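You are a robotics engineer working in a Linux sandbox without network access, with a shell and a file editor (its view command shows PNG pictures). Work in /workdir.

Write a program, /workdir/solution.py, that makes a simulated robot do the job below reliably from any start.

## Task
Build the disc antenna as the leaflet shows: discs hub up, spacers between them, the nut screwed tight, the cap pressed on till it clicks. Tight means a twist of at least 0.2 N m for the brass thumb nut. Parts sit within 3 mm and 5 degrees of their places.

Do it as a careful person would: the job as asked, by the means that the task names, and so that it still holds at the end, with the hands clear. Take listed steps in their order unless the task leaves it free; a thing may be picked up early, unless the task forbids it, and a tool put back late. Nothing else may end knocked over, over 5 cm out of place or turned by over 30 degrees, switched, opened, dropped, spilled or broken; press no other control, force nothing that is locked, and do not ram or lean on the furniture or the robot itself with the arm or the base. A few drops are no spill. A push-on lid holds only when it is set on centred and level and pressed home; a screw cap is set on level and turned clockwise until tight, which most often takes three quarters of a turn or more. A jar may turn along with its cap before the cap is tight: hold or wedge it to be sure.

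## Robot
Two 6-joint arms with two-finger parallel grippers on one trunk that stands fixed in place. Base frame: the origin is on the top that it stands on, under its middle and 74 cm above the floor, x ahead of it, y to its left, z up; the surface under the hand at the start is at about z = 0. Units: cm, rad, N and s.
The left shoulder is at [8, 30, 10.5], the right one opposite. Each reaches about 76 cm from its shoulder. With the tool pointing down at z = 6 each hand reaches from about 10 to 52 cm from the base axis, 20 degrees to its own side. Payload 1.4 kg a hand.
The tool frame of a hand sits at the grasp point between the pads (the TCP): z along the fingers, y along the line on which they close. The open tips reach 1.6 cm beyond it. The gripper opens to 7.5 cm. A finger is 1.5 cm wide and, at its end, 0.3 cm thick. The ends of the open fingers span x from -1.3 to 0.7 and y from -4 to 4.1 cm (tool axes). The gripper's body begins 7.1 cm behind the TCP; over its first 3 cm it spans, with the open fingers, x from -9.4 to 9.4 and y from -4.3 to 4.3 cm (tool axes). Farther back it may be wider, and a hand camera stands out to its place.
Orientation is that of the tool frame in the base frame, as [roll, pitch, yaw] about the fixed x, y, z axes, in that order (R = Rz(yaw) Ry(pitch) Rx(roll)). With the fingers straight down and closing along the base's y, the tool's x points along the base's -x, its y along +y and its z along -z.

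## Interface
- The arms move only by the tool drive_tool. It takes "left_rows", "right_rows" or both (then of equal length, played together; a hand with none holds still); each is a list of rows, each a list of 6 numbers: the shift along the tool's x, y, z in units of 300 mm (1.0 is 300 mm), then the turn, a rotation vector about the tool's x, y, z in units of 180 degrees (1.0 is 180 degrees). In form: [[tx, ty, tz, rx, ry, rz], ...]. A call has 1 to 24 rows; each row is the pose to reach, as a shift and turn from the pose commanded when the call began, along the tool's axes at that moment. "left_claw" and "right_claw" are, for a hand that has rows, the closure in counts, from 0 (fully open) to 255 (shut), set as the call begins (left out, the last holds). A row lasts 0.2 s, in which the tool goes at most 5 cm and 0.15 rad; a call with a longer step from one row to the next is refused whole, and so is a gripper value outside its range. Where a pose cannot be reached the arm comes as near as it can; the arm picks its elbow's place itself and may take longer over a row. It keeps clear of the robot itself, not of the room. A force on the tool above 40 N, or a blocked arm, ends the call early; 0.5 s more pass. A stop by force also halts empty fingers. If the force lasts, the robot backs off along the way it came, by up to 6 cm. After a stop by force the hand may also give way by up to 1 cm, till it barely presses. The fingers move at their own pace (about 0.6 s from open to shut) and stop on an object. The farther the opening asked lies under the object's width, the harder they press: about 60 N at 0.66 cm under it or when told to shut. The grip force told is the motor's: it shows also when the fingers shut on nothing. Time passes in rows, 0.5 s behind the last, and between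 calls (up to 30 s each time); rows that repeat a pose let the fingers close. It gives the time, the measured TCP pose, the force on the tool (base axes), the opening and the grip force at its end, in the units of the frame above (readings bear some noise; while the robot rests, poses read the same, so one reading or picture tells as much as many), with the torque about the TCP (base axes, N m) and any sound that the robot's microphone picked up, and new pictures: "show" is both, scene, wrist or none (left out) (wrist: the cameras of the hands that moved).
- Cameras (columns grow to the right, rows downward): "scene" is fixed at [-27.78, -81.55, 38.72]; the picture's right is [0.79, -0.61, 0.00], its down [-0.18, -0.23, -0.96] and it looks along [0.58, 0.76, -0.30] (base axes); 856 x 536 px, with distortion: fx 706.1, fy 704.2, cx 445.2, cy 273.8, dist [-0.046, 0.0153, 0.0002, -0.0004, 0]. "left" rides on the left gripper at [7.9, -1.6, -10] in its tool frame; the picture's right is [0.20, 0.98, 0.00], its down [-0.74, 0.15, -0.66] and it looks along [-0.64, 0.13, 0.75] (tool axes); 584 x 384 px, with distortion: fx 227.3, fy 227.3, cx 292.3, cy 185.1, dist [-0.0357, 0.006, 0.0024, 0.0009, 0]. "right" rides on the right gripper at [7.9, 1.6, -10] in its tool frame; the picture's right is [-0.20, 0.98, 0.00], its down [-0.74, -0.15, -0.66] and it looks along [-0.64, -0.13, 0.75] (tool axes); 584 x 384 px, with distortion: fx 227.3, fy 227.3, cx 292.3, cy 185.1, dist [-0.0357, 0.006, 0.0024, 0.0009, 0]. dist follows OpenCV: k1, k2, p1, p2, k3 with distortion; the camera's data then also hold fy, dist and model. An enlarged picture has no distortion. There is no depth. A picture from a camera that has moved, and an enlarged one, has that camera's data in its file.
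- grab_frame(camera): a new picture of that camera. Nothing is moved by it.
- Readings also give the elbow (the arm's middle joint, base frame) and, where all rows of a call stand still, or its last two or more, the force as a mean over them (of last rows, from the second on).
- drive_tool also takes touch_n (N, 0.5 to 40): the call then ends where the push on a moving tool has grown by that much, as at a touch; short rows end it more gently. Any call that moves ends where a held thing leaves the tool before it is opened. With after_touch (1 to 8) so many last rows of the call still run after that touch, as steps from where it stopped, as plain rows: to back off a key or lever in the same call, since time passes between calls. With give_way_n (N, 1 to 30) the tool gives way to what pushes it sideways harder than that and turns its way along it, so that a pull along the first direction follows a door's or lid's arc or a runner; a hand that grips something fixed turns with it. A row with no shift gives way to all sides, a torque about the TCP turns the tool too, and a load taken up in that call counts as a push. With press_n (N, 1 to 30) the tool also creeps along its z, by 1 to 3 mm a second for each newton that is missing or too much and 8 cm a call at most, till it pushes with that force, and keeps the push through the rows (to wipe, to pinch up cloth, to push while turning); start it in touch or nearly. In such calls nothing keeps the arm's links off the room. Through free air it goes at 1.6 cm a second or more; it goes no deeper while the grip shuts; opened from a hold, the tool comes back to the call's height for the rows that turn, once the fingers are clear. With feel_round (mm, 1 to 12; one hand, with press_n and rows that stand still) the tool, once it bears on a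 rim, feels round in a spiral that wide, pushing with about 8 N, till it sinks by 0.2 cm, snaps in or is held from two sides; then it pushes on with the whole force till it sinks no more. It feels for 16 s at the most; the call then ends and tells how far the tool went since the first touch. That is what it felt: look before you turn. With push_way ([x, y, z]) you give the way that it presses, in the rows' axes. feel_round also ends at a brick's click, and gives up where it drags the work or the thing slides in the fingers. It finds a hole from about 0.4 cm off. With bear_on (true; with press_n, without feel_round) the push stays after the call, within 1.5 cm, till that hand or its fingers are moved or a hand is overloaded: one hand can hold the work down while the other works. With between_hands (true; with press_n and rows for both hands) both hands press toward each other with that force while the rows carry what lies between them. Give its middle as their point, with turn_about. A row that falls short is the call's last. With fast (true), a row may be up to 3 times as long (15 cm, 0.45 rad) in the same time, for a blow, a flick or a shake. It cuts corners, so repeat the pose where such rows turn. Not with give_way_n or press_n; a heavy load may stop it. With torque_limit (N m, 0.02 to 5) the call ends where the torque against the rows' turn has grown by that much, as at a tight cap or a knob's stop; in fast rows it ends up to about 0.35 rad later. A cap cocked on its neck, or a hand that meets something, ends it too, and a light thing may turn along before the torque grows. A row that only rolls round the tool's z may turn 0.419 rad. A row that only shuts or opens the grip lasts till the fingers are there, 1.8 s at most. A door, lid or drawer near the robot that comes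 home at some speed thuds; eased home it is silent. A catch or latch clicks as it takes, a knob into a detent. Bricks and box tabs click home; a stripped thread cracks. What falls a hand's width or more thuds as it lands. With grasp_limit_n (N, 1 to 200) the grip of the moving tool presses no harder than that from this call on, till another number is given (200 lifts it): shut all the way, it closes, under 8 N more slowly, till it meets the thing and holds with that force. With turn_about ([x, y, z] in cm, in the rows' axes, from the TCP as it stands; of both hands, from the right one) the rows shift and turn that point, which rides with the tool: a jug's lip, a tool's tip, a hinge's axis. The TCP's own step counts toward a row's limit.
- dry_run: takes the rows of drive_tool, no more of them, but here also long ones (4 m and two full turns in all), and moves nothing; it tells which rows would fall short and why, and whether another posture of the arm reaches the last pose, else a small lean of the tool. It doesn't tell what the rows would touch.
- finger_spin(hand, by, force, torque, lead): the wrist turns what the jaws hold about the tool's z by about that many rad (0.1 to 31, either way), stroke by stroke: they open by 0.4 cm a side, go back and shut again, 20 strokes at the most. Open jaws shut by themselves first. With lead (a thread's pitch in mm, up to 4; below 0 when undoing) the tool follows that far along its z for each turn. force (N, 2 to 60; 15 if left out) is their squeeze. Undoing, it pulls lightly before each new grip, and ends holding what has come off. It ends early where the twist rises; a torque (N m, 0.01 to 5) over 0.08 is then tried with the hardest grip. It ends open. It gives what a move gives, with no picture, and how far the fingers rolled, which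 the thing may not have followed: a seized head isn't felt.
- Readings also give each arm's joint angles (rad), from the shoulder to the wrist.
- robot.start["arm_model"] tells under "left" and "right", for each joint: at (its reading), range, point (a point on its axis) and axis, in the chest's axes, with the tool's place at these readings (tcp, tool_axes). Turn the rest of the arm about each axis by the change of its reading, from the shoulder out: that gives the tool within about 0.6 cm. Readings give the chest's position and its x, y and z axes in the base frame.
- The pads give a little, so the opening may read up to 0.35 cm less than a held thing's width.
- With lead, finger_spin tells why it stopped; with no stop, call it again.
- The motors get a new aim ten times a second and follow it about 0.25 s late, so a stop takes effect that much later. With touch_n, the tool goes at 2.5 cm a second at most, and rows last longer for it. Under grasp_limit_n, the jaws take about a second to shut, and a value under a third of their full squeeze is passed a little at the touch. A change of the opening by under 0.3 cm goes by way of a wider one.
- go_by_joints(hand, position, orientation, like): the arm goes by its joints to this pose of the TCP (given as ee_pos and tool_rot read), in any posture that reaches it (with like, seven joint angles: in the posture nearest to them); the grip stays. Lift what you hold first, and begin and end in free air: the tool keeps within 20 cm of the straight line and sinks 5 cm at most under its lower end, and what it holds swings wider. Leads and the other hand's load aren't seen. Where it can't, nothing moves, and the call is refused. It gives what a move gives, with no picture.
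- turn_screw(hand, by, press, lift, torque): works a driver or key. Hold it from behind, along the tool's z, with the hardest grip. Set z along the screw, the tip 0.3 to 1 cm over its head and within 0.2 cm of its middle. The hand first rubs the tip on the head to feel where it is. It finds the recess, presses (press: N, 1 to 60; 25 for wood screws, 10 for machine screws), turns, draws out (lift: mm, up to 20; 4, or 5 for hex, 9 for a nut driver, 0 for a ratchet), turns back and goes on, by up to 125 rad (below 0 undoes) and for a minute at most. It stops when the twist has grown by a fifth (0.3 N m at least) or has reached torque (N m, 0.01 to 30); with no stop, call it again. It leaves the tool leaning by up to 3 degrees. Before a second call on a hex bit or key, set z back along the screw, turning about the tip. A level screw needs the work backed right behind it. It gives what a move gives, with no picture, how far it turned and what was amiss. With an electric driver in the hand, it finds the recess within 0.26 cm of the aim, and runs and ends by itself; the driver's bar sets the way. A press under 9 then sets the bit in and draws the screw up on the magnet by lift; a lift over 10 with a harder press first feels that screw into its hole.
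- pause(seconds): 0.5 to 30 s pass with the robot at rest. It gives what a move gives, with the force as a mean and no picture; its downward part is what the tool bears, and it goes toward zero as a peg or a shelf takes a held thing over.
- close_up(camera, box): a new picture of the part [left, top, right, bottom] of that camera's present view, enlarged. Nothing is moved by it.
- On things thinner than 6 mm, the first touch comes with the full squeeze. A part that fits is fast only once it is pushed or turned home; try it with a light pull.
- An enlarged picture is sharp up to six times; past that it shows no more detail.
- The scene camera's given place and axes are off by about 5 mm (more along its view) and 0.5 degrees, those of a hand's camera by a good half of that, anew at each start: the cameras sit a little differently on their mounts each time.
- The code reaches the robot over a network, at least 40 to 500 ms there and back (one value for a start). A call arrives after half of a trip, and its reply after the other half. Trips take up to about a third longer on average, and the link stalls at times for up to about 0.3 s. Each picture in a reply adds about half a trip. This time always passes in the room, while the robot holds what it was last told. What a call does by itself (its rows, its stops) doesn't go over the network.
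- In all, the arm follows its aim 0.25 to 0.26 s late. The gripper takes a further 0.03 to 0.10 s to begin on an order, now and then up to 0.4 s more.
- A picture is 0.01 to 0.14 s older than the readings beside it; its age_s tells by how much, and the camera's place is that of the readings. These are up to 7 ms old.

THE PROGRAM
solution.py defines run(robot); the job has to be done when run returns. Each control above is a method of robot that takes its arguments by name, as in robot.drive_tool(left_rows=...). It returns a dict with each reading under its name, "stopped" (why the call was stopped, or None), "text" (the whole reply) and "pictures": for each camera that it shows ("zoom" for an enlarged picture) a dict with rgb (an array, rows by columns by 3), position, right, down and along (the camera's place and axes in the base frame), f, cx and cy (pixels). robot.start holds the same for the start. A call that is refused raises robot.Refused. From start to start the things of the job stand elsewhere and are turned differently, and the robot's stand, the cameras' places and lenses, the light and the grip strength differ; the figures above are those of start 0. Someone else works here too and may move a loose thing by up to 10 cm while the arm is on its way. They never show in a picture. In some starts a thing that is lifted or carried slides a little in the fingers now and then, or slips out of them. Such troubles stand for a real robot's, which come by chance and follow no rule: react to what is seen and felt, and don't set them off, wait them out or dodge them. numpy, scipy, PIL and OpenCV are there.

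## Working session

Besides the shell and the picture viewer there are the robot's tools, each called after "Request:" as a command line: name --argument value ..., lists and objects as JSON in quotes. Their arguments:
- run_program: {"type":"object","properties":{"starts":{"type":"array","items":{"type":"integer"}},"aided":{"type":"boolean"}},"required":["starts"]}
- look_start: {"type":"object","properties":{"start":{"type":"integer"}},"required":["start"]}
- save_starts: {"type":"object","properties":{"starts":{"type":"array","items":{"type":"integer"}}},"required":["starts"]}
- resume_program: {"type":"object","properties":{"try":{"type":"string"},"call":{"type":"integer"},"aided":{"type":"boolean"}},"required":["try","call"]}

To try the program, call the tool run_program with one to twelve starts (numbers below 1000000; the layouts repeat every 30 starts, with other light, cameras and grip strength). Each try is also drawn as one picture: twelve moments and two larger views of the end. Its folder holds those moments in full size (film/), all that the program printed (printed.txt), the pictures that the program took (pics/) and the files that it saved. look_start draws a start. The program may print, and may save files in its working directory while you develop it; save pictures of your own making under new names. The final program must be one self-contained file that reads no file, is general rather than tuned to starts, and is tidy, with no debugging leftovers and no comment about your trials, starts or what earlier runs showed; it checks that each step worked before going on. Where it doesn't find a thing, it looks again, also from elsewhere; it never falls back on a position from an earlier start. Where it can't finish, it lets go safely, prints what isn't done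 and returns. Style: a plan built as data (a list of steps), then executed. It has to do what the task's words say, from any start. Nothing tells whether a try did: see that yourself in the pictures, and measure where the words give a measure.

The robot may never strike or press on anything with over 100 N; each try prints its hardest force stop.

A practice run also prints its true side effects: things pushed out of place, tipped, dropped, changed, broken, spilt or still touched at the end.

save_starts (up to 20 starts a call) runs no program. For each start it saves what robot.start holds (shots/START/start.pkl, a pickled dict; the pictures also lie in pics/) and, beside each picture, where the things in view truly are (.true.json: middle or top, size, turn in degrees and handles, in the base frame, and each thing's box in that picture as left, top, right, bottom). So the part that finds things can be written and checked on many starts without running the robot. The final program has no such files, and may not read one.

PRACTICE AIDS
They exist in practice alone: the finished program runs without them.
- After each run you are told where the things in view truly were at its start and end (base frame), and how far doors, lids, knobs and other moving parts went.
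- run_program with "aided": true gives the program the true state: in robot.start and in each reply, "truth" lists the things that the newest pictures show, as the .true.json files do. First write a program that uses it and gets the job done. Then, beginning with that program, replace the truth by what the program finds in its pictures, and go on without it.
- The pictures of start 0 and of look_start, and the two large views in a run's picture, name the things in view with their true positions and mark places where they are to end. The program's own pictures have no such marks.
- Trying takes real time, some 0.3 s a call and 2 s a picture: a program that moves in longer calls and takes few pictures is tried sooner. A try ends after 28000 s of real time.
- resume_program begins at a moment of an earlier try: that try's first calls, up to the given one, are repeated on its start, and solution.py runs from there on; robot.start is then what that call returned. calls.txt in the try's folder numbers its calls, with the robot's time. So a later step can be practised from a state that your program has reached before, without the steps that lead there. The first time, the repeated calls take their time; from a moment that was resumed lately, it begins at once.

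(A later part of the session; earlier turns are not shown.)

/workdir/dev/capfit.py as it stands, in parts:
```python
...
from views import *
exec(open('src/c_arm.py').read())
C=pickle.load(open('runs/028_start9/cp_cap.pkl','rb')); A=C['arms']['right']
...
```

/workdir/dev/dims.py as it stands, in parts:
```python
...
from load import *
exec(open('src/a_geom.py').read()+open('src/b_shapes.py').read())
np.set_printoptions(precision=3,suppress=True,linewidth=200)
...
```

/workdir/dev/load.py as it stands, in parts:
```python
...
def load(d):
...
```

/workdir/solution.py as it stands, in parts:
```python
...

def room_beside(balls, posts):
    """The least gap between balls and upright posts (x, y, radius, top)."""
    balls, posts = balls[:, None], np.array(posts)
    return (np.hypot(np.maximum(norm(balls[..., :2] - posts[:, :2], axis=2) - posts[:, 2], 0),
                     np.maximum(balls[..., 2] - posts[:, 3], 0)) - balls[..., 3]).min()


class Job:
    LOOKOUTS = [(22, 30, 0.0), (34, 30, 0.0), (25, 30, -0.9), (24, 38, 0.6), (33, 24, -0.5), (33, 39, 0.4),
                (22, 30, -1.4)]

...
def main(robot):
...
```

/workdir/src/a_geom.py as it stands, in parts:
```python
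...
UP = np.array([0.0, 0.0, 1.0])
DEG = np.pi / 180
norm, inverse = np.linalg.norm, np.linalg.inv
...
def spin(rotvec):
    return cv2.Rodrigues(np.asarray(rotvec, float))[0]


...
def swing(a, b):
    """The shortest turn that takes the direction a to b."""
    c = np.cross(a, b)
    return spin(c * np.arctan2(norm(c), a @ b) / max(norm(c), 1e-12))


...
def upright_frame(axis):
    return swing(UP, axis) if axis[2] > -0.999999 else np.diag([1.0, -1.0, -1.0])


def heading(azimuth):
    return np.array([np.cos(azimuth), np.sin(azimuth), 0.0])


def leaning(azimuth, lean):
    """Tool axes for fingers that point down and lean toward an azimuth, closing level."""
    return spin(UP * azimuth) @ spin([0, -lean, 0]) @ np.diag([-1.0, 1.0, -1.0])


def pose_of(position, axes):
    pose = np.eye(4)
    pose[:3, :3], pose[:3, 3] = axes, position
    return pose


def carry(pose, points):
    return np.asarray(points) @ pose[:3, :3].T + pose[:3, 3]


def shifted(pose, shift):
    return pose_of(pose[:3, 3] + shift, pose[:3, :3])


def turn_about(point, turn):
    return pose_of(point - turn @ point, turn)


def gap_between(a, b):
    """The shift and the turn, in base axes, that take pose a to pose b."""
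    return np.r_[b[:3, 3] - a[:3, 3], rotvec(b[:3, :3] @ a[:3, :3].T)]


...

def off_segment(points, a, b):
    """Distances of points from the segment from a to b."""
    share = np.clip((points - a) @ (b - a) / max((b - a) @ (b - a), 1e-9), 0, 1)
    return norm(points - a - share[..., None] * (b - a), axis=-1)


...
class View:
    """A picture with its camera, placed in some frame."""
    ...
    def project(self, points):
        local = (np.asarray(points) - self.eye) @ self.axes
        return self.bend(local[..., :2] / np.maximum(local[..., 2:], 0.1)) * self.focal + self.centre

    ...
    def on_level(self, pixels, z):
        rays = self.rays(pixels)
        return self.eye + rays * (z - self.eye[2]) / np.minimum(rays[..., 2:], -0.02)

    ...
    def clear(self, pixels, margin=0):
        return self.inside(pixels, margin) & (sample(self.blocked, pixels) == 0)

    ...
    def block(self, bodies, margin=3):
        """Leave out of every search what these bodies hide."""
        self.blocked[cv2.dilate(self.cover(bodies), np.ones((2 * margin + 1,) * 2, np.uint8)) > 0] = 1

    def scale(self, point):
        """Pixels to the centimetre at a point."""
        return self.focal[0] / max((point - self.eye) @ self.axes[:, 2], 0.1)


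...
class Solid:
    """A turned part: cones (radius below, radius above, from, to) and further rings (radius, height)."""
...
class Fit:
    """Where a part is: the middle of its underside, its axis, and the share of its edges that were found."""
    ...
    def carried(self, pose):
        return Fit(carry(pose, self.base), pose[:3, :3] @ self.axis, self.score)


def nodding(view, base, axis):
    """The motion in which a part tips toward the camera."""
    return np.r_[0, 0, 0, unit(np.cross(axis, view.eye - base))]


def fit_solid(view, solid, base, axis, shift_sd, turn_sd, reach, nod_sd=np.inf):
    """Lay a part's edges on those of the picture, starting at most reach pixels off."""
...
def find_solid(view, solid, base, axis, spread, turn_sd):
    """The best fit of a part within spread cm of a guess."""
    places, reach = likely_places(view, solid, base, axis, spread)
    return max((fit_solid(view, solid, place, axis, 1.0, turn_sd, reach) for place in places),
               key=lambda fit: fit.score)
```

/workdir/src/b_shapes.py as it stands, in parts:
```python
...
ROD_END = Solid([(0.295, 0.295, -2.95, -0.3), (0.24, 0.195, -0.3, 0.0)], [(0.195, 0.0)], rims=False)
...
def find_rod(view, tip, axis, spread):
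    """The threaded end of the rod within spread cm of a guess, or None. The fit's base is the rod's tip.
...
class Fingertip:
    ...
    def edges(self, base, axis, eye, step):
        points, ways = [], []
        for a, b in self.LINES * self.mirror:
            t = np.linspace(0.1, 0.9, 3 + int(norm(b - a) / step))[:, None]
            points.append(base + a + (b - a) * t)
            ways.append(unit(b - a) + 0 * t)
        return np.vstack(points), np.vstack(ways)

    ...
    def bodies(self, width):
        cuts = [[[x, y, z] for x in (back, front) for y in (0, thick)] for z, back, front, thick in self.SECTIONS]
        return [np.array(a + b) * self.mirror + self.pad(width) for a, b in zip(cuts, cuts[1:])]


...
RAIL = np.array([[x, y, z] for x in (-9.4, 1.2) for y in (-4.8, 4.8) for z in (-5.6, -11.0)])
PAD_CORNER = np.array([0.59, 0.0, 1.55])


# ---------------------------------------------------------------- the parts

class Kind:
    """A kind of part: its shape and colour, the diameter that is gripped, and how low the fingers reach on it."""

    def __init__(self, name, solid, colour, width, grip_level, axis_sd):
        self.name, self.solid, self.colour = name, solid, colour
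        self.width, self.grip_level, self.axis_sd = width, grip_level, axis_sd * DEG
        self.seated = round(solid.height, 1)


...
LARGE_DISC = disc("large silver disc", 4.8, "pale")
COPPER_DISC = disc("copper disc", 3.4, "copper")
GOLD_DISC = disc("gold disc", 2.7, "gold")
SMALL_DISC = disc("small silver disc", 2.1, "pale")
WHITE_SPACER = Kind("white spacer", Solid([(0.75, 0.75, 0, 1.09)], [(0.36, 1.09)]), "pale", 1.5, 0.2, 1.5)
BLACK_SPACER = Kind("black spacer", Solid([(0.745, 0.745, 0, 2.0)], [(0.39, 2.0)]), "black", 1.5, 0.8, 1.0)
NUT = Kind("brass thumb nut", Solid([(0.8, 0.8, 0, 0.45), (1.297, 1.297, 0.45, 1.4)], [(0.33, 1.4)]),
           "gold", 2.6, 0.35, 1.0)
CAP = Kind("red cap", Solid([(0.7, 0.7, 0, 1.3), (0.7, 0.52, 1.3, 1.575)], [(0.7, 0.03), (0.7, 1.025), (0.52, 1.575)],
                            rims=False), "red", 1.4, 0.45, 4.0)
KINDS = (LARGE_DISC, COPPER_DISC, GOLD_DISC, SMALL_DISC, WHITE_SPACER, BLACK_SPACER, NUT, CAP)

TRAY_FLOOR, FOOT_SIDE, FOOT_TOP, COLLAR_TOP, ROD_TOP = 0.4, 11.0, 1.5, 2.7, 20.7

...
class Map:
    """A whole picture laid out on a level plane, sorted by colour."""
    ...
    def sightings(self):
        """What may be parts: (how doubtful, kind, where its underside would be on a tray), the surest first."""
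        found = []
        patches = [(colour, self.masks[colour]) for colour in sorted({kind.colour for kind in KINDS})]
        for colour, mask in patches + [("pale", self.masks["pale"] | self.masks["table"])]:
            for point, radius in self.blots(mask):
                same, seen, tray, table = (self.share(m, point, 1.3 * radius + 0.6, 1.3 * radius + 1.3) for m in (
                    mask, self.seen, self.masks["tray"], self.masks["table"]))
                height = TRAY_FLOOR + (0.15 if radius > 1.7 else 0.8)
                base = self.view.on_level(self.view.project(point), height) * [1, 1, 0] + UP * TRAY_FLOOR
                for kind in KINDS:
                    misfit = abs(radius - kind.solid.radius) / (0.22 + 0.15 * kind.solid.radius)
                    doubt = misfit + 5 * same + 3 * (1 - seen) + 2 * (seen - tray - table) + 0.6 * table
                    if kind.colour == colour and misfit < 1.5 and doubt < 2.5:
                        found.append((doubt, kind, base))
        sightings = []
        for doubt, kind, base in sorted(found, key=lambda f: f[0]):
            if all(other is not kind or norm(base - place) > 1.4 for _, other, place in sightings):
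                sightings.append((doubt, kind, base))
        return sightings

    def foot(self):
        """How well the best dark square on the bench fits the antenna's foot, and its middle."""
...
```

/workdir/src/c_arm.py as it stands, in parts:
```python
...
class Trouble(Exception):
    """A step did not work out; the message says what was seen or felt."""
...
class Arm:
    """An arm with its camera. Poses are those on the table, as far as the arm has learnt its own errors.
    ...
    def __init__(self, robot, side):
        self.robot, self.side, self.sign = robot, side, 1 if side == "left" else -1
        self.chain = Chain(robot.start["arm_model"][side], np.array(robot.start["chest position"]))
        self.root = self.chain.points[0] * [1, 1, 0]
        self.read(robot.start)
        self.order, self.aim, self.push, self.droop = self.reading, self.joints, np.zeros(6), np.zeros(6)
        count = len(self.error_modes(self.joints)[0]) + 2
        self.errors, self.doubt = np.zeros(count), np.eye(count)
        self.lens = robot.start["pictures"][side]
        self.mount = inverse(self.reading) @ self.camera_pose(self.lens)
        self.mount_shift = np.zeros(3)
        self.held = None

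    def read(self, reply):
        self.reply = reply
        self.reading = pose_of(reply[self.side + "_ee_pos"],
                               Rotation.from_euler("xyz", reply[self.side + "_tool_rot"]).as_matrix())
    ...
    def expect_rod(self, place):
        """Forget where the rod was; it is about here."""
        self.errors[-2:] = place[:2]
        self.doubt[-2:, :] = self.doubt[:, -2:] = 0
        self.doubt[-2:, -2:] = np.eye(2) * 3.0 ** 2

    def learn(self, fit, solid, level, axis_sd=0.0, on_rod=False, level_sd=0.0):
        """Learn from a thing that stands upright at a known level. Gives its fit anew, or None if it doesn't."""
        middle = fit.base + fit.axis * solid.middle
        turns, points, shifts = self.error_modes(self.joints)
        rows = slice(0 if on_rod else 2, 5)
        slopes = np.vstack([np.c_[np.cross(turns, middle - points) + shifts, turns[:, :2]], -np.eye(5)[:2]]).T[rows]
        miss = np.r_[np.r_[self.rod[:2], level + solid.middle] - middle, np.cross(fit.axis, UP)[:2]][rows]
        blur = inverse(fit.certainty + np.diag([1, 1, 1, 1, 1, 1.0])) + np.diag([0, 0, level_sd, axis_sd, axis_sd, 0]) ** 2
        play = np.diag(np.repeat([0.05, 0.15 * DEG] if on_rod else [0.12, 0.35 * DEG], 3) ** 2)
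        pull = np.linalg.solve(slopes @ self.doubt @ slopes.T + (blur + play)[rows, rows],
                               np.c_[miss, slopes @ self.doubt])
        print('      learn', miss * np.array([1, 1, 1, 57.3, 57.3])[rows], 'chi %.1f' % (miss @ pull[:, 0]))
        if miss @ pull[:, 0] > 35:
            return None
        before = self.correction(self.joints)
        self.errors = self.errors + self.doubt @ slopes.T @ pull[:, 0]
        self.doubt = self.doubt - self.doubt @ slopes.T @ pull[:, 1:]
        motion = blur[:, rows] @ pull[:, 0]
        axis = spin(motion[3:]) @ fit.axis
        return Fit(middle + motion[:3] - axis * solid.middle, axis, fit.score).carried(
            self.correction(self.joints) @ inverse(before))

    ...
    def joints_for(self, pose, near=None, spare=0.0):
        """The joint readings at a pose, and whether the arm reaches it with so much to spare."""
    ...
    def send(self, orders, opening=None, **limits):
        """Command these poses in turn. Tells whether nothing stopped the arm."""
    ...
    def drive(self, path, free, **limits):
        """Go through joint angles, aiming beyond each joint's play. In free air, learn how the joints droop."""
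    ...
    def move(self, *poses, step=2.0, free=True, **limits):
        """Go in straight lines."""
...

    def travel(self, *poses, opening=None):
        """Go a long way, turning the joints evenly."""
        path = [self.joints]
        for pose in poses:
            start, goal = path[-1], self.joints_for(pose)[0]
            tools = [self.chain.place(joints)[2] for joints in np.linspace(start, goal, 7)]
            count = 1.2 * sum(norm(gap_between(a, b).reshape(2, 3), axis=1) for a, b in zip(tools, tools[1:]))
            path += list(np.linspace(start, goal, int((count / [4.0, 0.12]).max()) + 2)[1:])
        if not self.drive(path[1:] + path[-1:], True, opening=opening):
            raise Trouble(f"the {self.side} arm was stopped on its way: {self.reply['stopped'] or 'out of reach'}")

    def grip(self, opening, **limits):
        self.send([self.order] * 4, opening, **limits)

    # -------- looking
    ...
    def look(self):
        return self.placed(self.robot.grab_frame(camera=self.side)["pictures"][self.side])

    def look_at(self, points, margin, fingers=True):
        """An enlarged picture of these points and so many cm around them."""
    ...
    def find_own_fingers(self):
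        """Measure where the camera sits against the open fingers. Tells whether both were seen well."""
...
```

```bash
cd /workdir && python - <<'E'
s=open('src/b_shapes.py').read()
s=s.replace("        self.seated = round(solid.height, 1)\n","")
s=s.replace("1.5, 2.7, 20.7","1.5, 2.6, 20.7")
s=s.replace('''(how doubtful, kind, where its underside would be on a tray)''','''(how doubtful, kind, where its underside would be)''')
s=s.replace('''                height = TRAY_FLOOR + (0.15 if radius > 1.7 else 0.8)
                base = self.view.on_level(self.view.project(point), height) * [1, 1, 0] + UP * TRAY_FLOOR
''','''                floor = TRAY_FLOOR if tray > table else 0.0
                base = at_level(self.view.on_level(self.view.project(point), floor + (0.15 if radius > 1.7 else 0.8)),
                                floor)
''')
open('src/b_shapes.py','w').write(s)
s=open('src/a_geom.py').read()
s=s.replace('''def leaning(''','''def at_level(point, z):
    return np.r_[point[:2], z]


def leaning(''')
s=s.replace('''def off_segment(points, a, b):
    """Distances of points from the segment from a to b."""
    share = np.clip((points - a) @ (b - a) / max((b - a) @ (b - a), 1e-9), 0, 1)
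    return norm(points - a - share[..., None] * (b - a), axis=-1)
''','''def room_beside(balls, posts):
    """The least gap between balls (x, y, z, radius) and upright posts (x, y, radius, top)."""
    balls, posts = balls[:, None], np.reshape(posts, (-1, 4))
    return (np.hypot(np.maximum(norm(balls[..., :2] - posts[:, :2], axis=2) - posts[:, 2], 0),
                     np.maximum(balls[..., 2] - posts[:, 3], 0)) - balls[..., 3]).min(initial=99.0)


def room_between(balls, others):
    return (norm(balls[:, None, :3] - others[:, :3], axis=2) - balls[:, 3:] - others[:, 3]).min()
''')
open('src/a_geom.py','w').write(s)

s=open('src/c_arm.py').read()
s=s.replace('''        self.held = None

    def read(self, reply):
        self.reply = reply
''','''        self.load = self.held = self.taken_from = None

    def read(self, reply):
        self.reply = reply
''')
s=s.replace('''        print('      learn', miss * np.array([1, 1, 1, 57.3, 57.3])[rows], 'chi %.1f' % (miss @ pull[:, 0]))
''','''        note('      learn', miss * np.array([1, 1, 1, 57.3, 57.3])[rows], 'chi %.1f' % (miss @ pull[:, 0]))  # DEBUG
''')
s=s.replace('''    def learn(self''','''    def allow_creep(self, distance):
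        self.doubt[-2:, -2:] += np.eye(2) * distance ** 2

    def learn(self''')
a=s.index("    def travel(self"); b=s.index("    def grip(self")
s=s[:a]+'''    def route(self, *poses):
        """Joint angles for a long way, on which the joints turn evenly."""
        path = [self.joints]
        for pose in poses:
            start, goal = path[-1], self.joints_for(pose)[0]
            tools = [self.chain.place(joints)[2] for joints in np.linspace(start, goal, 7)]
            count = 1.2 * sum(norm(gap_between(a, b).reshape(2, 3), axis=1) for a, b in zip(tools, tools[1:]))
            path += list(np.linspace(start, goal, int((count / [4.0, 0.12]).max()) + 2)[1:])
        return path[1:] + path[-1:]

'''+s[b:]
s=s.replace('''    def grip(self, opening, **limits):
        self.send([self.order] * 4, opening, **limits)
''','''    def grip(self, opening):
        self.send([self.order] * 4, opening)

    def require(self, arrived):
        if not arrived:
            raise Trouble(f"the {self.side} arm did not get there: {self.reply['stopped'] or 'out of reach'}")

    def bearing(self, point):
        return np.arctan2(*(point - self.root)[1::-1])

    def twist(self, point):
        """The torque on the hand about the upright through a point."""
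        lever = (self.pose[:3, 3] - point) / 100
        return self.reply[self.side + "_wrist_torque"][2] + np.cross(lever, self.reply[self.side + "_force"])[2]

    def balls(self, joints, width):
        """Balls that cover the hand with what it holds, and balls that cover the forearm."""
        hand = [(x, side * (y + width / 2), z, radius) for x, y, z, radius in FINGER_BALLS for side in (1, -1)]
        hand += BODY_BALLS + [(x, -0.2 * self.sign * x, z, radius) for x, z, radius in CAMERA_BALLS]
        if self.load:
            ring = np.array([heading(a) for a in np.arange(8) * np.pi / 4]) @ upright_frame(self.held.axis).T
            hand += [(*point, 0.6) for point in self.held.base + ring * (self.load.solid.radius - 0.4)]
        _, points, tool = self.chain.place(joints)
        hand = np.vstack([np.c_[carry(tool, np.array(hand)[:, :3]), np.array(hand)[:, 3]], (*points[4], 5.0)])
        forearm = np.c_[np.linspace(points[2], points[3], 7), np.full(7, 4.0)]
        correction = self.correction(joints)
        return [np.c_[carry(correction, balls[:, :3]), balls[:, 3]] for balls in (hand, forearm)]
''')
open('src/c_arm.py','w').write(s)
s=open('src/b_shapes.py').read()
s=s.replace('''PAD_CORNER = np.array([0.59, 0.0, 1.55])
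''','''PAD_CORNER = np.array([0.59, 0.0, 1.55])
FINGER_BALLS = [(0.0, 0.15, 1.1, 0.5), (-0.6, 0.3, -0.4, 1.1), (-0.5, 0.7, -2.5, 1.4), (-3.0, 0.7, -2.7, 1.4),
                (-0.5, 1.2, -5.3, 1.8), (-4.2, 1.2, -5.5, 1.8), (-7.8, 1.2, -6.0, 1.8)]
BODY_BALLS = ([(x, y, -8.6, 2.2) for x in (-0.8, -4.3, -7.8) for y in (-3, 0, 3)]
              + [(-4.3, 0, z, 3.3) for z in (-12, -15, -18)])
CAMERA_BALLS = [(8.7, -10.9, 1.7), (6.0, -11.5, 1.0), (3.0, -12.0, 1.2)]
''')
open('src/b_shapes.py','w').write(s)
E
cat > src/d_job.py <<'E'


# ---------------------------------------------------------------- the bench

class Bench:
    """What stands where, how the hands get round it, and how they look at it."""

    LOOKOUTS = [(22, 30, 0.0), (34, 30, 0.0), (25, 30, -0.9), (24, 38, 0.6), (33, 24, -0.5), (33, 39, 0.4),
                (22, 30, -1.4)]
    PARKED = (22, 38, 0.5)

    def __init__(self, robot):
        self.arms = {side: Arm(robot, side) for side in ("left", "right")}
        self.stack = []
        self.foot_known = False
        self.rod_known = set()

    def other(self, arm):
        return self.arms["left" if arm.side == "right" else "right"]

    def seat(self):
        """The height of the top of what is on the rod."""
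        return self.stack[-1][1] + self.stack[-1][0].solid.height if self.stack else COLLAR_TOP

    def antenna(self, arm):
        """The antenna as far as it is built, as posts."""
        posts = [(7.0, FOOT_TOP), (0.4, ROD_TOP)]
        posts += [(max(cone[:2]), level + cone[3]) for kind, level in self.stack for cone in kind.solid.cones]
        return [(*arm.rod[:2], radius, top) for radius, top in posts] if self.foot_known else []

    # -------- getting round

    def room_at(self, arm, joints, width, posts):
        """How much room an arm has from the robot itself and from some posts."""
        hand, forearm = arm.balls(joints, width)
        whole, other = np.vstack([hand, forearm]), self.other(arm)
        bases = [(*each.root[:2], 6.0, 14.0) for each in (arm, other)]
        return min(room_beside(hand, bases), room_beside(whole, [(0, 0, 3.5, 80), *posts]),
                   room_between(whole, np.vstack(other.balls(other.joints, other.width))))

    def room(self, arm, pose, width, posts=()):
        """The room at a pose; negative where the arm can't be there."""
        joints, reached = arm.joints_for(pose, spare=0.04)
        return self.room_at(arm, joints, width, posts) if reached else -9.0

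    def risen(self, arm, pose):
        """A pose above another, in which the whole hand is higher than the rod."""
        bearing = arm.bearing(pose[:3, 3])
        out = np.clip(norm((pose[:3, 3] - arm.root)[:2]), 25, 38)
        return pose_of(arm.root + heading(bearing) * out + UP * 24.5, leaning(bearing, 35 * DEG))

    def go(self, arm, *poses, opening=None):
        """Go a long way, over the top or round by the outside if the antenna is in between."""
        here, goal, posts = arm.pose, poses[0], self.antenna(arm)
        up, down, outside = self.risen(arm, here), self.risen(arm, goal), self.lookout(arm, self.PARKED)
        best = (-99.0, None)
        for via in ([], [up], [down], [up, down], [outside], [up, outside], [outside, down]):
            path = arm.route(*via, *poses)
            rooms = [self.room_at(arm, joints, max(arm.width, opening or 0), posts) for joints in [arm.joints] + path]
            best = max(best, (min(rooms) - min(rooms[0], rooms[-1], 3.0), path), key=lambda pair: pair[0])
            if best[0] > -0.5:
                break
        if via: note('  go via', len(via), 'room %.1f' % best[0])  # DEBUG
        arm.require(arm.drive(best[1], True, opening=opening))

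    def lookout(self, arm, place):
        x, y, azimuth = place
        return pose_of([x, y * arm.sign, 16.5], leaning(azimuth * arm.sign, 0.1))

    def park(self, arm):
        self.go(arm, self.lookout(arm, self.PARKED), opening=None if arm.load else 0.2)

    def withdraw(self, arm):
        """Rise clear of whatever the hand is at."""
        near = self.foot_known and norm((arm.pose[:3, 3] - arm.rod)[:2]) < 9 and arm.pose[2, 3] > 11
        rise = (ROD_TOP + 3.0 if near else 8.0) - arm.pose[2, 3]
        if rise > 0:
            arm.move(shifted(arm.pose, UP * rise))

    # -------- looking

    def surveys(self, arm, order):
        """Whole pictures from one lookout after the other."""
        for index in order:
            pose = self.lookout(arm, self.LOOKOUTS[index])
            if self.room(arm, pose, 0, self.antenna(arm)) > 2.5:
                self.go(arm, pose, opening=None if arm.load else 0.2)
                yield arm.look()

    def inspect(self, arm, kind, base, spread):
        """Look closely at a part that should stand about here. Gives where it does, or None."""
        view = arm.look_at(np.vstack(kind.solid.bodies(base, UP)), 0.3 + spread)
        fit = find_solid(view, kind.solid, base, UP, spread + 0.3, 5 * DEG)
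        overlay('inspect', view, [(kind.solid, fit)])  # DEBUG
        note('inspect', kind.name, 'score %.2f' % fit.score, fit.base - base, np.cross(UP, fit.axis)[:2] / DEG)  # DEBUG
        fit = fit.score > 0.57 and arm.learn(fit, kind.solid, base[2], kind.axis_sd)
        return fit.base if fit else None

    def find_part(self, arm, kind):
        """Where a part stands, with the level of its floor and the other parts as posts; or None."""
        for view in self.surveys(arm, range(len(self.LOOKOUTS))):
            view.block([Solid([(radius, radius, top - 1.2, top)]).bodies(np.array([x, y, 0]), UP)[0]
                        for x, y, radius, top in self.antenna(arm)[2:]])
            sightings = Map(view, 1.0).sightings()
            for doubt, _, guess in [s for s in sightings if s[1] is kind and s[2][1] * arm.sign > -3][:3]:
                note('sighting', doubt, guess)  # DEBUG
                base = self.inspect(arm, kind, guess, 1.5)
                if base is not None:
                    return base, guess[2], [
                        (*(place + base - guess)[:2], other.solid.radius, place[2] + other.solid.height)
                        for doubt, other, place in sightings
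                        if doubt < 1.4 and norm(place - guess) > kind.solid.radius + 0.6]
        return None

    def check_held(self, arm, spread):
        """See how the part lies in the fingers."""
        kind, guess = arm.load, arm.held.carried(arm.pose)
        if arm.width < kind.width - 0.6:
            raise Trouble(f"the fingers are shut to {arm.width} cm: the {kind.name} is not between them")
        for spread in (spread, 1.2):
            view = arm.look_at(np.vstack(kind.solid.bodies(guess.base, guess.axis)), spread)
            fit = find_solid(view, kind.solid, guess.base, guess.axis, spread, min(5, 3 * DEG / kind.axis_sd) * DEG)
            overlay('held', view, [(kind.solid, fit)])  # DEBUG
            new = fit.carried(inverse(view.tool))  # DEBUG
            note('held score %.2f' % fit.score, new.base, new.base - arm.held.base, np.cross(arm.held.axis, new.axis) / DEG, arm.width)  # DEBUG
            if fit.score > 0.55:
                before, arm.held = arm.held, fit.carried(inverse(view.tool))
                return norm(arm.held.base - before.base)
        raise Trouble(f"the {kind.name} is not seen upright in the fingers")

    def look_past_load(self, arm, points, margin):
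        view = arm.look_at(points, margin)
        if arm.load:
            held = arm.held.carried(view.tool)
            view.block(arm.load.solid.bodies(held.base, held.axis), 6)
        return view

    def see_thread(self, arm, spread):
        """Find the rod's tip by the thread. Gives it with the rod's direction, or None."""
        tip = arm.rod
        view = self.look_past_load(arm, [tip, tip - 3 * UP], 0.2 + 0.7 * spread)
        if self.stack:
            kind, level = self.stack[-1]
            view.block(kind.solid.bodies(at_level(tip, level), UP)[-1:], 0)
        fit = find_rod(view, tip, UP, spread)
        overlay('rod', view, [(ROD_END, fit or Fit(tip, UP))])  # DEBUG
        frame = spin(UP * arm.bearing(tip))  # DEBUG
        note('rod', fit and ('score %.1f' % fit.score, (fit.base - tip) @ frame, np.cross(UP, fit.axis) @ frame / DEG))  # DEBUG
        return fit and arm.learn(fit, ROD_END, ROD_TOP, on_rod=True)

    def see_on_rod(self, arm, kind, level, spread):
        """Find a part that should sit on the rod at this level. Gives the rod's tip and direction, or None."""
        guess = at_level(arm.rod, level)
        view = self.look_past_load(arm, np.vstack(kind.solid.bodies(guess, UP)), 0.2 + 0.7 * spread)
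        fit = find_solid(view, kind.solid, guess, UP, spread, 2 * DEG)
        overlay('onrod', view, [(kind.solid, fit)])  # DEBUG
        frame = spin(UP * arm.bearing(guess))  # DEBUG
        note('on rod', kind.name, 'score %.2f' % fit.score, (fit.base - guess) @ frame, np.cross(UP, fit.axis) @ frame / DEG)  # DEBUG
        fit = fit.score > 0.5 and arm.learn(fit, kind.solid, level, kind.axis_sd, on_rod=True, level_sd=0.05)
        return Fit(fit.base + fit.axis * (ROD_TOP - level), fit.axis) if fit else None

    def see_tip(self, arm, spread):
        """Find the rod's tip by the thread or, once that is partly covered, by the topmost part."""
        if self.seat() < ROD_TOP - 3.5:
            return self.see_thread(arm, spread)
        return self.see_on_rod(arm, *self.stack[-1], spread)

    def see_shaft(self, arm, rod):
        """Set the rod right sideways by what shows of it under the held part."""
        length = min(ROD_TOP - self.seat() - 0.4, 3.0 + 1.3 * max(arm.load.solid.radius - 1, 0))
        shaft = Solid([(0.297, 0.297, -length, -0.35)], rims=False)
        view = self.look_past_load(arm, [rod.base - UP * length, rod.base - UP * max(length - 4, 0)], 0.3)
        side = nodding(view, rod.base, rod.axis)[3:]
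        fit = max((fit_solid(view, shaft, rod.base + side * off, rod.axis, 0.1, 0.2 * DEG, 8)
                   for off in np.arange(-3, 4) * 0.12), key=lambda f: f.score)
        overlay('shaft', view, [(shaft, fit)])  # DEBUG
        note('shaft score %.2f' % fit.score, (fit.base - rod.base) @ side)  # DEBUG
        return Fit(rod.base + side * ((fit.base - rod.base) @ side), rod.axis) if fit.score > 0.65 else rod

    def see_nut(self, arm, level):
        """Find the nut on the rod. Gives where it is and how far it stands above the part under it, or None."""
        kind, under = next(pair for pair in self.stack[::-1] if pair[0] is not NUT)
        guess = at_level(arm.rod, level)
        view = arm.look_at(np.vstack(NUT.solid.bodies(guess, UP) + kind.solid.bodies(at_level(guess, under), UP)), 0.5)
        nut = find_solid(view, NUT.solid, guess, UP, 0.9, 2 * DEG)
        view.block(NUT.solid.bodies(nut.base, nut.axis), 4)
        below = max((fit_solid(view, kind.solid, nut.base - nut.axis * (kind.solid.height + gap), nut.axis,
                               0.15, 0.5 * DEG, 8) for gap in np.arange(0, 0.9, 0.2)), key=lambda f: f.score)
        gap = (nut.base - below.base) @ nut.axis - kind.solid.height
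        overlay('nut', view, [(NUT.solid, nut), (kind.solid, below)])  # DEBUG
        note('nut %.2f disc %.2f gap %.2f' % (nut.score, below.score, gap), nut.base - guess)  # DEBUG
        fit = min(nut.score, below.score) > 0.55 and arm.learn(
            nut, NUT.solid, under + kind.solid.height + gap, NUT.axis_sd, on_rod=True, level_sd=0.1)
        return (fit.base, gap) if fit else None

    # -------- finding the antenna

    def find_foot(self, arm):
        best = (0.5, None)
        for each in (arm, self.other(arm)):
            for view in self.surveys(each, (2, 0, 1, 6)):
                best = max(best, Map(view, FOOT_TOP - 0.3).foot(), key=lambda pair: pair[0])
                note('foot', best)  # DEBUG
                if best[0] > 0.75:
                    break
            self.park(each)
            if best[0] > 0.75:
                break
        if best[1] is None:
            raise Trouble("the antenna's foot is not in sight")
        for each in self.arms.values():
            each.expect_rod(best[1])
        self.foot_known = True

    def lose_rod(self):
        self.foot_known, self.rod_known = False, set()
        raise Trouble("the rod is not seen where it was")

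    def lean_at_rod(self, arm):
        for lean in np.arange(32, 58, 2) * DEG:
            if arm.joints_for(pose_of(arm.rod + UP * 3.5, leaning(arm.bearing(arm.rod), lean)), spare=0.03)[1]:
                return lean
        raise Trouble(f"the {arm.side} arm does not reach the rod")

    def aside(self, arm, pose, distance):
        """A pose swung about the arm's base, toward the arm's own side."""
        return turn_about(arm.root, spin(UP * arm.sign * distance / norm((arm.rod - arm.root)[:2]))) @ pose

    def over_rod(self, arm):
        azimuth = arm.bearing(arm.rod)
        return pose_of(arm.rod + UP * 3.5 - heading(azimuth), leaning(azimuth, self.lean_at_rod(arm)))

    def meet_rod(self, arm):
        """Find the rod, unless this hand knows it: from the side, from straight behind and from low down."""
        if not self.foot_known:
            self.find_foot(self.other(arm) if arm.load else arm)
        if arm.side in self.rod_known:
            return
        wide = 7 + (arm.load.solid.radius if arm.load else 0)
        self.go(arm, self.risen(arm, arm.pose))
        for side in (wide, wide + 4):
            self.go(arm, self.aside(arm, self.over_rod(arm), side))
            if self.see_tip(arm, 3.5):
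                break
        else:
            self.lose_rod()
        seen = 0
        for side, height in ((0, 0), (wide, 0), (wide, -6)):
            if side or not arm.load:
                arm.require(arm.move(self.aside(arm, shifted(self.over_rod(arm), UP * height), side)))
                seen += self.see_tip(arm, 0.8) is not None
        arm.require(arm.move(self.aside(arm, self.over_rod(arm), wide + 1)))
        if not seen:
            self.lose_rod()
        self.rod_known.add(arm.side)


# ---------------------------------------------------------------- the job

def gripping(kind, base, azimuth, lean):
    """The pose in which the fingers take an upright part."""
    axes = leaning(azimuth, lean)
    return pose_of(base + UP * kind.grip_level - 0.15 * heading(azimuth) - axes @ PAD_CORNER, axes)


def descend(arm, goal, heights, **limits):
    """Come down on a pose in stages. Tells whether nothing stopped the arm."""
    return all(arm.move(shifted(goal, UP * height), **limits) for height in heights)


class Job(Bench):
    """The steps. Each can be taken up again after a trouble."""

    SEARCH = [(0, 0), (0.18, 0), (-0.18, 0), (0, 0.18), (0, -0.18), (0.36, 0), (-0.36, 0)]
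    TIGHT, TWIST_WANTED = 0.2, 0.33

    def __init__(self, robot):
        super().__init__(robot)
        self.attempt = 0
        self.brought_by = None

    # -------- getting ready

    def learn_hand(self, arm, kind):
        if self.attempt:
            self.go(arm, self.lookout(arm, self.LOOKOUTS[self.attempt]), opening=7.5 - 0.8 * self.attempt)
        if not arm.find_own_fingers():
            raise Trouble(f"the {arm.side} camera does not make out its fingers")
        seen = 0
        for view in self.surveys(arm, range(len(self.LOOKOUTS))):
            before = arm.pose
            for _, kind, base in sorted(Map(view, 1.0).sightings()[:6], key=lambda s: s[1].axis_sd)[:3]:
                guess = at_level(carry(arm.pose @ inverse(before), base), base[2])
                seen += self.inspect(arm, kind, guess, 1.5) is not None
            if seen >= 2:
                return self.park(arm)
        raise Trouble(f"the {arm.side} camera makes out no parts")

    def learn_rod(self, arm, kind):
        self.meet_rod(arm)
        self.park(arm)

    # -------- picking up

    def pick_up(self, arm, kind, base, floor, others):
        lean, opening, radial = self.lean_at_rod(arm), kind.width + 1.2, arm.bearing(base)
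        liked = radial + (0, 50, -50, 85, -85)[self.attempt % 5] * DEG

        def merit(azimuth):
            pose = gripping(kind, base, azimuth, lean)
            room = min(self.room(arm, pose, opening, self.antenna(arm)),
                       self.room(arm, shifted(pose, UP * 6), opening, self.antenna(arm)),
                       room_beside(arm.balls(arm.joints_for(pose)[0], opening)[0], others) + 1)
            return min(room, 2.0) - 0.5 * abs(azimuth - liked)

        azimuth = max(radial + np.arange(-10, 11) * 10 * DEG, key=merit)
        note('azimuth', (azimuth - radial) / DEG, merit(azimuth), 'lean', lean / DEG)  # DEBUG
        self.go(arm, shifted(gripping(kind, base, azimuth, lean), UP * 6), opening=opening)
        above = kind.solid.height - kind.grip_level + 0.7
        for spread, heights in ((1.5, [above + 1, above]), (0.4, [0.9, 0.4, 0])):
            base = self.inspect(arm, kind, at_level(base, floor), spread)
            if base is None:
                raise Trouble(f"the {kind.name} is no longer seen where it was")
            goal = gripping(kind, base, azimuth, lean)
            arm.require(descend(arm, goal, heights))
        note('down', gap_between(goal, arm.pose) * [1, 1, 1, 57, 57, 57])  # DEBUG
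        if arm.pose[2, 3] > goal[2, 3] + 0.35:
            raise Trouble(f"the fingers do not get down beside the {kind.name}")
        held = Fit(base, UP).carried(inverse(arm.pose))
        arm.grip(0)
        note('gripped', arm.width, arm.reply[arm.side + '_grasp_force'])  # DEBUG
        if not -0.45 < arm.width - kind.width < 0.1:
            width = arm.width
            arm.grip(opening)
            raise Trouble(f"the fingers shut to {width} cm, which is not the width of the {kind.name}")
        arm.load, arm.held, arm.taken_from = kind, held, goal
        arm.require(arm.move(shifted(goal, UP * 1.5), step=0.5, free=False) and arm.move(shifted(goal, UP * 5)))
        self.check_held(arm, 0.4)

    def fetch(self, arm, kind):
        """Get a part into this hand or, if it doesn't find one, into the other. Gives that hand."""
        hands = (arm, self.other(arm))
        for hand in hands:
            if hand.load is kind:
                return hand
        for hand in hands:
            found = self.find_part(hand, kind)
            if found:
                self.pick_up(hand, kind, *found)
                return hand
            self.park(hand)
        raise Trouble(f"no {kind.name} is in sight")

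    def put_back(self, arm):
        """Set what a hand holds down where it came from."""
        self.go(arm, shifted(arm.taken_from, UP * 6))
        descend(arm, arm.taken_from, [2.0, 1.0, 0.4, 0.05], touch_n=15)
        self.release(arm)
        self.withdraw(arm)

    def release(self, arm):
        arm.grip(arm.load.width + 1.1)
        arm.load = arm.held = None

    # -------- threading

    def on_rod(self, arm, rod):
        """The pose in which the held part's underside is on the rod's tip, and in line with it."""
        axes = leaning(arm.bearing(arm.rod), np.arctan2(-arm.held.axis[0], -arm.held.axis[2]))
        axes = swing(axes @ arm.held.axis, rod.axis) @ axes
        return pose_of(rod.base - axes @ arm.held.base, axes)

    def line_up(self, arm):
        """Bring the held part to just over the rod's tip. Gives the rod as last seen."""
        def beside(height):
            return self.aside(arm, shifted(self.on_rod(arm, Fit(arm.rod, UP)), UP * height), 6.7)

        self.meet_rod(arm)
        arm.allow_creep(0.1)
        self.go(arm, self.risen(arm, arm.pose), beside(1.6))
        self.check_held(arm, 0.4)
        if not self.see_tip(arm, 1.0):
            self.lose_rod()
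        if self.seat() < ROD_TOP - 3.5:
            arm.require(arm.move(beside(-4.5)))
            self.see_tip(arm, 0.5)
            arm.require(arm.move(beside(1.8)))
        rod = Fit(arm.rod, UP)
        self.brought_by = arm
        arm.require(descend(arm, self.on_rod(arm, rod), [1.8, 1.3]))
        if arm.load.solid.radius < 3:
            rod = self.see_tip(arm, 0.5) or rod
        arm.require(descend(arm, self.on_rod(arm, rod), [0.9, 0.55, 0.25]))
        self.check_held(arm, 0.3)
        if arm.load.solid.radius < 2:
            rod = self.see_tip(arm, 0.3) or rod
        return rod if self.seat() > ROD_TOP - 2 else self.see_shaft(arm, rod)

    def start_on_rod(self, arm):
        """Get the rod's tip into the held part, feeling round for it if need be. Gives the pose at the tip."""
        rod, turn = self.line_up(arm), spin(UP * arm.bearing(arm.rod))
        for index, offset in enumerate(self.SEARCH):
            goal = shifted(self.on_rod(arm, rod), turn @ [*offset, 0])
            arm.require(descend(arm, goal, [1.0, 0.6, 0.25] if index else [0.15]))
            descend(arm, goal, [-0.1, -0.4, -0.7], free=False, touch_n=20)
            note('enter', offset, (gap_between(goal, arm.pose).reshape(2, 3) @ turn).ravel() * [1, 1, 1, 57, 57, 57], arm.reply[arm.side + '_force'] @ turn)  # DEBUG
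            if arm.pose[2, 3] < goal[2, 3] - 0.4 and self.check_held(arm, 0.3) < 0.2:
                return goal
            note('MISSED')  # DEBUG
            arm.require(arm.move(shifted(arm.pose, UP * 1.2)))
            self.check_held(arm, 0.4)
        raise Trouble(f"the {arm.load.name} does not go over the rod's tip")

    def lower(self, arm, goal, depth):
        """Slide the held part so far down the rod."""
        descend(arm, goal, np.linspace(-0.7, -depth, int(depth / 1.5) + 2)[1:], free=False, touch_n=20)
        note('lowered', depth, goal[2, 3] - arm.pose[2, 3], arm.reply[arm.side + '_force'])  # DEBUG
        if goal[2, 3] - arm.pose[2, 3] < depth - 0.6 or arm.width < arm.load.width - 0.6:
            raise Trouble(f"the {arm.load.name} does not slide down the rod with the hand")

    def back_off(self, arm):
        """Take the open fingers back from the rod."""
        back = -heading(np.arctan2(arm.pose[1, 2], arm.pose[0, 2]))
        away = shifted(arm.pose, UP + back)
        arm.require(arm.move(away, shifted(away, UP * 1.5 + back * 4)))

    def is_seated(self, arm, kind, level):
        """Whether a part sits on the rod at this level, as seen from where the hand is or from two other places."""
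        arm.allow_creep(0.1)
        for side in (None, 6, 11):
            if side:
                self.go(arm, self.aside(arm, shifted(self.over_rod(arm), -UP * (side - 6)), side))
            if self.see_on_rod(arm, kind, level, 0.8):
                self.stack.append((kind, level))
                return True
        return False

    def slid_on(self, kind, level):
        """Whether a part that left the fingers over the rod has found its place."""
        arm, self.brought_by = self.brought_by, None
        if not arm or arm.load or not self.foot_known:
            return False
        seated = self.is_seated(arm, kind, level)
        self.park(arm)
        return seated

    def put_on(self, arm, kind):
        level = self.seat() + (0.5 if kind is NUT else 0)
        if self.slid_on(kind, level):
            return
        arm = self.fetch(arm, kind)
        self.lower(arm, self.start_on_rod(arm), min(ROD_TOP - level - (0 if kind is NUT else 0.15), 6.5))
        self.release(arm)
        self.back_off(arm)
        if not self.is_seated(arm, kind, level):
            raise Trouble(f"the {kind.name} is not seen in its place on the rod")
        self.park(arm)

    # -------- the nut

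    def at_nut(self, base, azimuth, lean):
        return shifted(gripping(NUT, base, azimuth, lean), -0.15 * UP - 0.2 * heading(azimuth))

    def widest_stroke(self, arm):
        """The azimuths through which a hand can turn the nut, clockwise, and the lean for it."""
        base, best = at_level(arm.rod, self.stack[-1][1]), ([], 0.0)
        for lean in np.array([34, 40, 46]) * DEG:
            azimuths = arm.bearing(base) + np.arange(9, -10, -1) * 5 * DEG
            free, count = ndimage.label([self.room(arm, self.at_nut(base, a, lean), 3.8) > 1.5 for a in azimuths])
            runs = [azimuths[free == label] for label in range(1, count + 1)]
            best = max([best] + [(run, lean) for run in runs], key=lambda pair: len(pair[0]))
        return best

    def tighten(self, arm, kind):
        arm = max((arm, self.other(arm)), key=lambda each: len(self.widest_stroke(each)[0]) + 3 * (each is arm))
        self.meet_rod(arm)
        azimuths, lean = self.widest_stroke(arm)
        note('stroke', arm.side, len(azimuths), lean / DEG)  # DEBUG
        if len(azimuths) < 5:
            raise Trouble("neither hand has room to turn the nut")
        pieces = np.array_split(azimuths[1:], 4)
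        level, now = self.stack[-1][1], len(azimuths) // 2
        base = at_level(arm.rod, level)
        above = shifted(self.at_nut(base, azimuths[now], lean), UP * 3.0)
        self.go(arm, self.risen(arm, arm.pose), self.aside(arm, above, 5), above, opening=3.8)
        arm.allow_creep(0.2)
        if not self.see_nut(arm, level):
            self.lose_rod()
        base = at_level(arm.rod, level)
        arm.require(descend(arm, self.at_nut(base, azimuths[now], lean), [1.5, 0]))
        idle, most, closed = [], 0.0, 0
        for _ in range(int(3600 * DEG / (azimuths[0] - azimuths[-1]))):
            arm.require(arm.move(*[self.at_nut(base, a, lean) for a in azimuths[now::-1]]))
            arm.allow_creep(0.15)
            base, gap = self.see_nut(arm, level) or self.see_nut(arm, level) or self.lose_rod()
            level = self.stack[-2][1] + self.stack[-2][0].solid.height + max(gap, 0)
            self.stack[-1] = (NUT, level)
            arm.require(arm.move(self.at_nut(base, azimuths[0], lean)))
            arm.grip(0)
            twists, now = [], 0
            for piece in pieces:
                if arm.width < NUT.width - 0.5 or most >= self.TWIST_WANTED:
                    break
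                free = arm.move(*[self.at_nut(base - UP * 0.03, a, lean) for a in piece], free=False, torque_limit=0.6)
                twists.append(arm.twist(base))
                now = int(np.abs(np.sin(azimuths - np.arctan2(arm.pose[1, 2], arm.pose[0, 2]))).argmin())
                if gap < 0.08:
                    most = max(most, twists[-1] - (np.median(idle, 0)[len(twists) - 1] if idle else 0.15))
                if not free:
                    break
            note('twists', np.array(twists), 'most %.2f' % most, 'width', arm.width)  # DEBUG
            arm.grip(3.8)
            if gap > 0.08 and len(twists) == len(pieces):
                idle.append(twists)
            closed += (gap < 0.04) * (azimuths[0] - azimuths[now])
            if most >= self.TWIST_WANTED or closed > 600 * DEG:
                break
        arm.require(arm.move(*[self.at_nut(base, a, lean) for a in np.linspace(azimuths[now], azimuths.mean(), 10)]))
        self.back_off(arm)
        self.park(arm)
        if most < self.TIGHT + 0.05:
            raise Trouble(f"the nut stands {gap:.2f} cm over the disc and took a twist of {most:.2f} N m at most")

    # -------- the cap

    def press_home(self, arm, goal, depths):
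        """Push down bit by bit. Tells whether it clicked."""
        for depth in depths:
            free = arm.move(shifted(goal, -UP * depth), free=False)
            note('press', depth, goal[2, 3] - arm.pose[2, 3], arm.reply[arm.side + '_force'], arm.width)  # DEBUG
            if any(sound in str(arm.reply.get("heard")) for sound in ("snap", "click")):
                return True
            if not free:
                break
        return False

    def press_on(self, arm, kind):
        level = ROD_TOP - 1.0
        arm = self.fetch(arm, kind)
        goal = self.start_on_rod(arm)
        clicked = self.press_home(arm, goal, np.arange(1.0, 3.5, 0.3))
        arm.move(shifted(arm.pose, UP * 0.05), free=False)
        self.release(arm)
        self.back_off(arm)
        if not self.is_seated(arm, kind, level):
            raise Trouble(f"the {kind.name} is not seen in its place on the rod")
        self.park(arm)
        if not clicked:
            raise Trouble(f"the {kind.name} has not clicked")

    # -------- after a trouble

    def regroup(self):
        """Get both hands clear, and take stock of what they still hold."""
        for arm in self.arms.values():
            if arm.load and arm.width < arm.load.width - 0.6:
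                arm.load = arm.held = None
            if not arm.load and arm.width > 0.6:
                arm.grip(min(arm.width + 1.0, 7.5))
            self.withdraw(arm)
        for arm in self.arms.values():
            self.park(arm)

    def let_go(self):
        for arm in self.arms.values():
            if arm.load:
                self.put_back(arm)
                self.park(arm)


# ---------------------------------------------------------------- the plan

ATTEMPTS = 6
PLAN = [
    ("learn the left hand's errors", Job.learn_hand, "left", None),
    ("learn the right hand's errors", Job.learn_hand, "right", None),
    ("find the rod with the left hand", Job.learn_rod, "left", None),
    ("find the rod with the right hand", Job.learn_rod, "right", None),
    ("put on the large silver disc", Job.put_on, "left", LARGE_DISC),
    ("put on the first white spacer", Job.put_on, "right", WHITE_SPACER),
    ("put on the copper disc", Job.put_on, "left", COPPER_DISC),
    ("put on the second white spacer", Job.put_on, "right", WHITE_SPACER),
    ("put on the gold disc", Job.put_on, "left", GOLD_DISC),
    ("put on the first black spacer", Job.put_on, "right", BLACK_SPACER),
    ("put on the first small silver disc", Job.put_on, "left", SMALL_DISC),
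    ("put on the second black spacer", Job.put_on, "right", BLACK_SPACER),
    ("put on the second small silver disc", Job.put_on, "left", SMALL_DISC),
    ("put on the third black spacer", Job.put_on, "right", BLACK_SPACER),
    ("put on the third small silver disc", Job.put_on, "right", SMALL_DISC),
    ("put on the nut", Job.put_on, "right", NUT),
    ("screw the nut tight", Job.tighten, "right", NUT),
    ("press on the cap till it clicks", Job.press_on, "right", CAP),
]


def carry_out(job, step, troubles):
    """Do a step, trying anew after each trouble. Tells whether it is done."""
    text, action, side, kind = step
    job.brought_by = None
    for job.attempt in range(ATTEMPTS):
        try:
            if job.attempt:
                job.regroup()
            action(job, job.arms[side], kind)
            return True
        except troubles as trouble:
            print(f"{text}: {trouble}")
    return False


def run(robot):
    job, troubles = Job(robot), (Trouble, robot.Refused)
    for index, step in enumerate(PLAN):
        if not carry_out(job, step, troubles):
            try:
                job.regroup()
                job.let_go()
            except troubles as trouble:
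                print(f"while letting go: {trouble}")
            print("Not done: " + "; ".join(text for text, *_ in PLAN[index:]) + ".")
            return
    print("The antenna is built.")
E
cat > dev/hook.py <<'E'

# ======== development only ========
import pickle, time, os
np.set_printoptions(precision=2, suppress=True, linewidth=220)
LOG = []; NOTES = open('notes.txt', 'w'); SPY = None
def note(*a):
    print('#%d' % SPY.n, *[('%.2f' % x if isinstance(x, (float, np.floating)) else x) for x in a], file=NOTES, flush=True)
_print = print
def print(*a, **k):
    if 'file' not in k: _print('#%d' % SPY.n, *a, file=NOTES, flush=True); _print('#%d' % SPY.n, *a)
    else: _print(*a, **k)
class Spy:
    def __init__(s, robot): s.robot = robot; s.start = robot.start; s.Refused = robot.Refused; s.n = 0
    def __getattr__(s, name):
        f = getattr(s.robot, name)
        def call(**kw):
            r = f(**kw); s.n += 1
            for p in (r.get('pictures') or {}).values(): p['call'] = s.n
            LOG.append(dict(n=s.n, name=name, kw=kw, r={k: v for k, v in r.items() if k != 'pictures'}))
            extra = [l for l in r['text'].split('\n') if name in ('drive_tool', 'pause') and not l.startswith(('t:', 'left_', 'right_', 'chest', 'left joints', 'right joints'))]
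            if r.get('stopped') or extra: (note if extra in (['heard: thud'], ['heard: snap']) and not r.get('stopped') else print)('!!', r.get('stopped'), extra)
            return r
        return call
def save(): pickle.dump(LOG, open('log.pkl', 'wb'))
def overlay(name, v, items):
    im = v.picture['rgb'][..., ::-1].copy()
    for solid, fit in items:
        P = solid.edges(fit.base, fit.axis, v.eye, 8 / v.scale(fit.base))[0]
        px = v.project(P); ok = v.clear(px)
        for (x, y), o in zip(px, ok):
            if abs(x) < 1e4 and abs(y) < 1e4: cv2.circle(im, (int(x * 16), int(y * 16)), 12, (255, 0, 255) if o else (0, 255, 255), -1, cv2.LINE_AA, 4)
    pic = dict(v.picture); pic['rgb'] = cv2.imencode('.png', pic['rgb'])[1]
    pickle.dump(dict(picture=pic, eye=v.eye, axes=v.axes, blocked=np.packbits(v.blocked > 0), tool=v.tool, fits=[(f.base, f.axis, f.score) for _, f in items]), open('o%04d_%s.pkl' % (v.picture.get('call', 0), name), 'wb'))
    cv2.imwrite('o%04d_%s.jpg' % (v.picture.get('call', 0), name), im)
def freeze(v):
    if isinstance(v, Fit): return ('Fit', v.__dict__)
    if isinstance(v, Kind): return ('Kind', KINDS.index(v))
    if isinstance(v, Arm): return ('Arm', v.side)
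    if isinstance(v, (list, tuple)): return (type(v).__name__, [freeze(x) for x in v])
    return ('', v)
def thaw(t, J):
    k, v = t
    return Fit(**v) if k == 'Fit' else KINDS[v] if k == 'Kind' else J.arms[v] if k == 'Arm' else [thaw(x, J) for x in v] if k == 'list' else tuple(thaw(x, J) for x in v) if k == 'tuple' else v
def checkpoint(J, index):
    for a in J.arms.values(): a.lens = {k: (v if k != 'rgb' else np.zeros_like(v)) for k, v in a.lens.items()}
    st = dict(n=SPY.n, index=index, start={k: v for k, v in SPY.start.items() if k != 'pictures'}, job={k: freeze(v) for k, v in J.__dict__.items() if k != 'arms'},
              arms={s: {k: freeze(v) for k, v in a.__dict__.items() if k not in ('robot', 'chain')} for s, a in J.arms.items()})
    import gzip; pickle.dump(st, gzip.open('cp%04d.gz' % SPY.n, 'wb'))
def restore(robot, path):
    import gzip; st = pickle.load(gzip.open(path, 'rb')); robot.start = dict(st['start'], pictures={s: st['arms'][s]['lens'][1] for s in st['arms']}); robot.n = st['n']
    J = Job(robot); J.__dict__.update({k: thaw(v, J) for k, v in st['job'].items()})
    for s, a in J.arms.items(): a.__dict__.update({k: thaw(v, J) for k, v in st['arms'][s].items()})
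    return J, st['index']
_run, _carry_out, _regroup = run, carry_out, Job.regroup
def carry_out(job, step, troubles):
    job.index = [p[0] for p in PLAN].index(step[0])
    note('=====', step[0], 'real %.0f' % (time.time() - T0), 'cpu %.0f' % time.process_time()); checkpoint(job, job.index)
    return _carry_out(job, step, troubles)
def regroup(self): checkpoint(self, self.index); _regroup(self)
Job.regroup = regroup
RESUME = None
def run(robot):
    global SPY, T0, Job
    SPY = Spy(robot); T0 = time.time()
    try:
        if 'main' in globals(): return main(SPY)
        if RESUME:
            J, index = restore(SPY, RESUME); keep = J.brought_by
            if J.attempt or keep or any(a.load for a in J.arms.values()):
                J.attempt += 1
            for step in PLAN[index:]:
                if not carry_out(J, step, (Trouble, robot.Refused)): print('FAILED', step[0]); return
            print('built')
        else: _run(SPY)
    finally: save()
E
cat > dev/views.py <<'E'
import sys; sys.path[:0]=['dev']
from dims import *
def saved(f):
    d=pickle.load(open(f,'rb')); p=d['picture']
    if p['rgb'].ndim<3: p['rgb']=cv2.imdecode(p['rgb'],1); d['blocked']=np.unpackbits(d['blocked']).reshape(p['rgb'].shape[:2])
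    v=View(p,d['eye'],d['axes']); v.blocked=np.float32(d['blocked']); v.tool=d['tool']
    return v,[Fit(*x) for x in d['fits']]
E
cat > mk.sh <<'E'
#!/bin/bash
# mk.sh [dev tail files...]; with none, the final program
cd /workdir
if [ $# = 0 ]; then cat src/*.py | grep -v '# DEBUG$' > solution.py; else cat src/*.py "$@" > solution.py; fi
python -m pyflakes solution.py 2>/dev/null; python -m py_compile solution.py && rm -rf __pycache__
E
./mk.sh dev/hook.py; df -h . | tail -1; du -sh runs
```

```text
/dev/vda        252G  2.9G   79G   4% /
1.2G	runs
```

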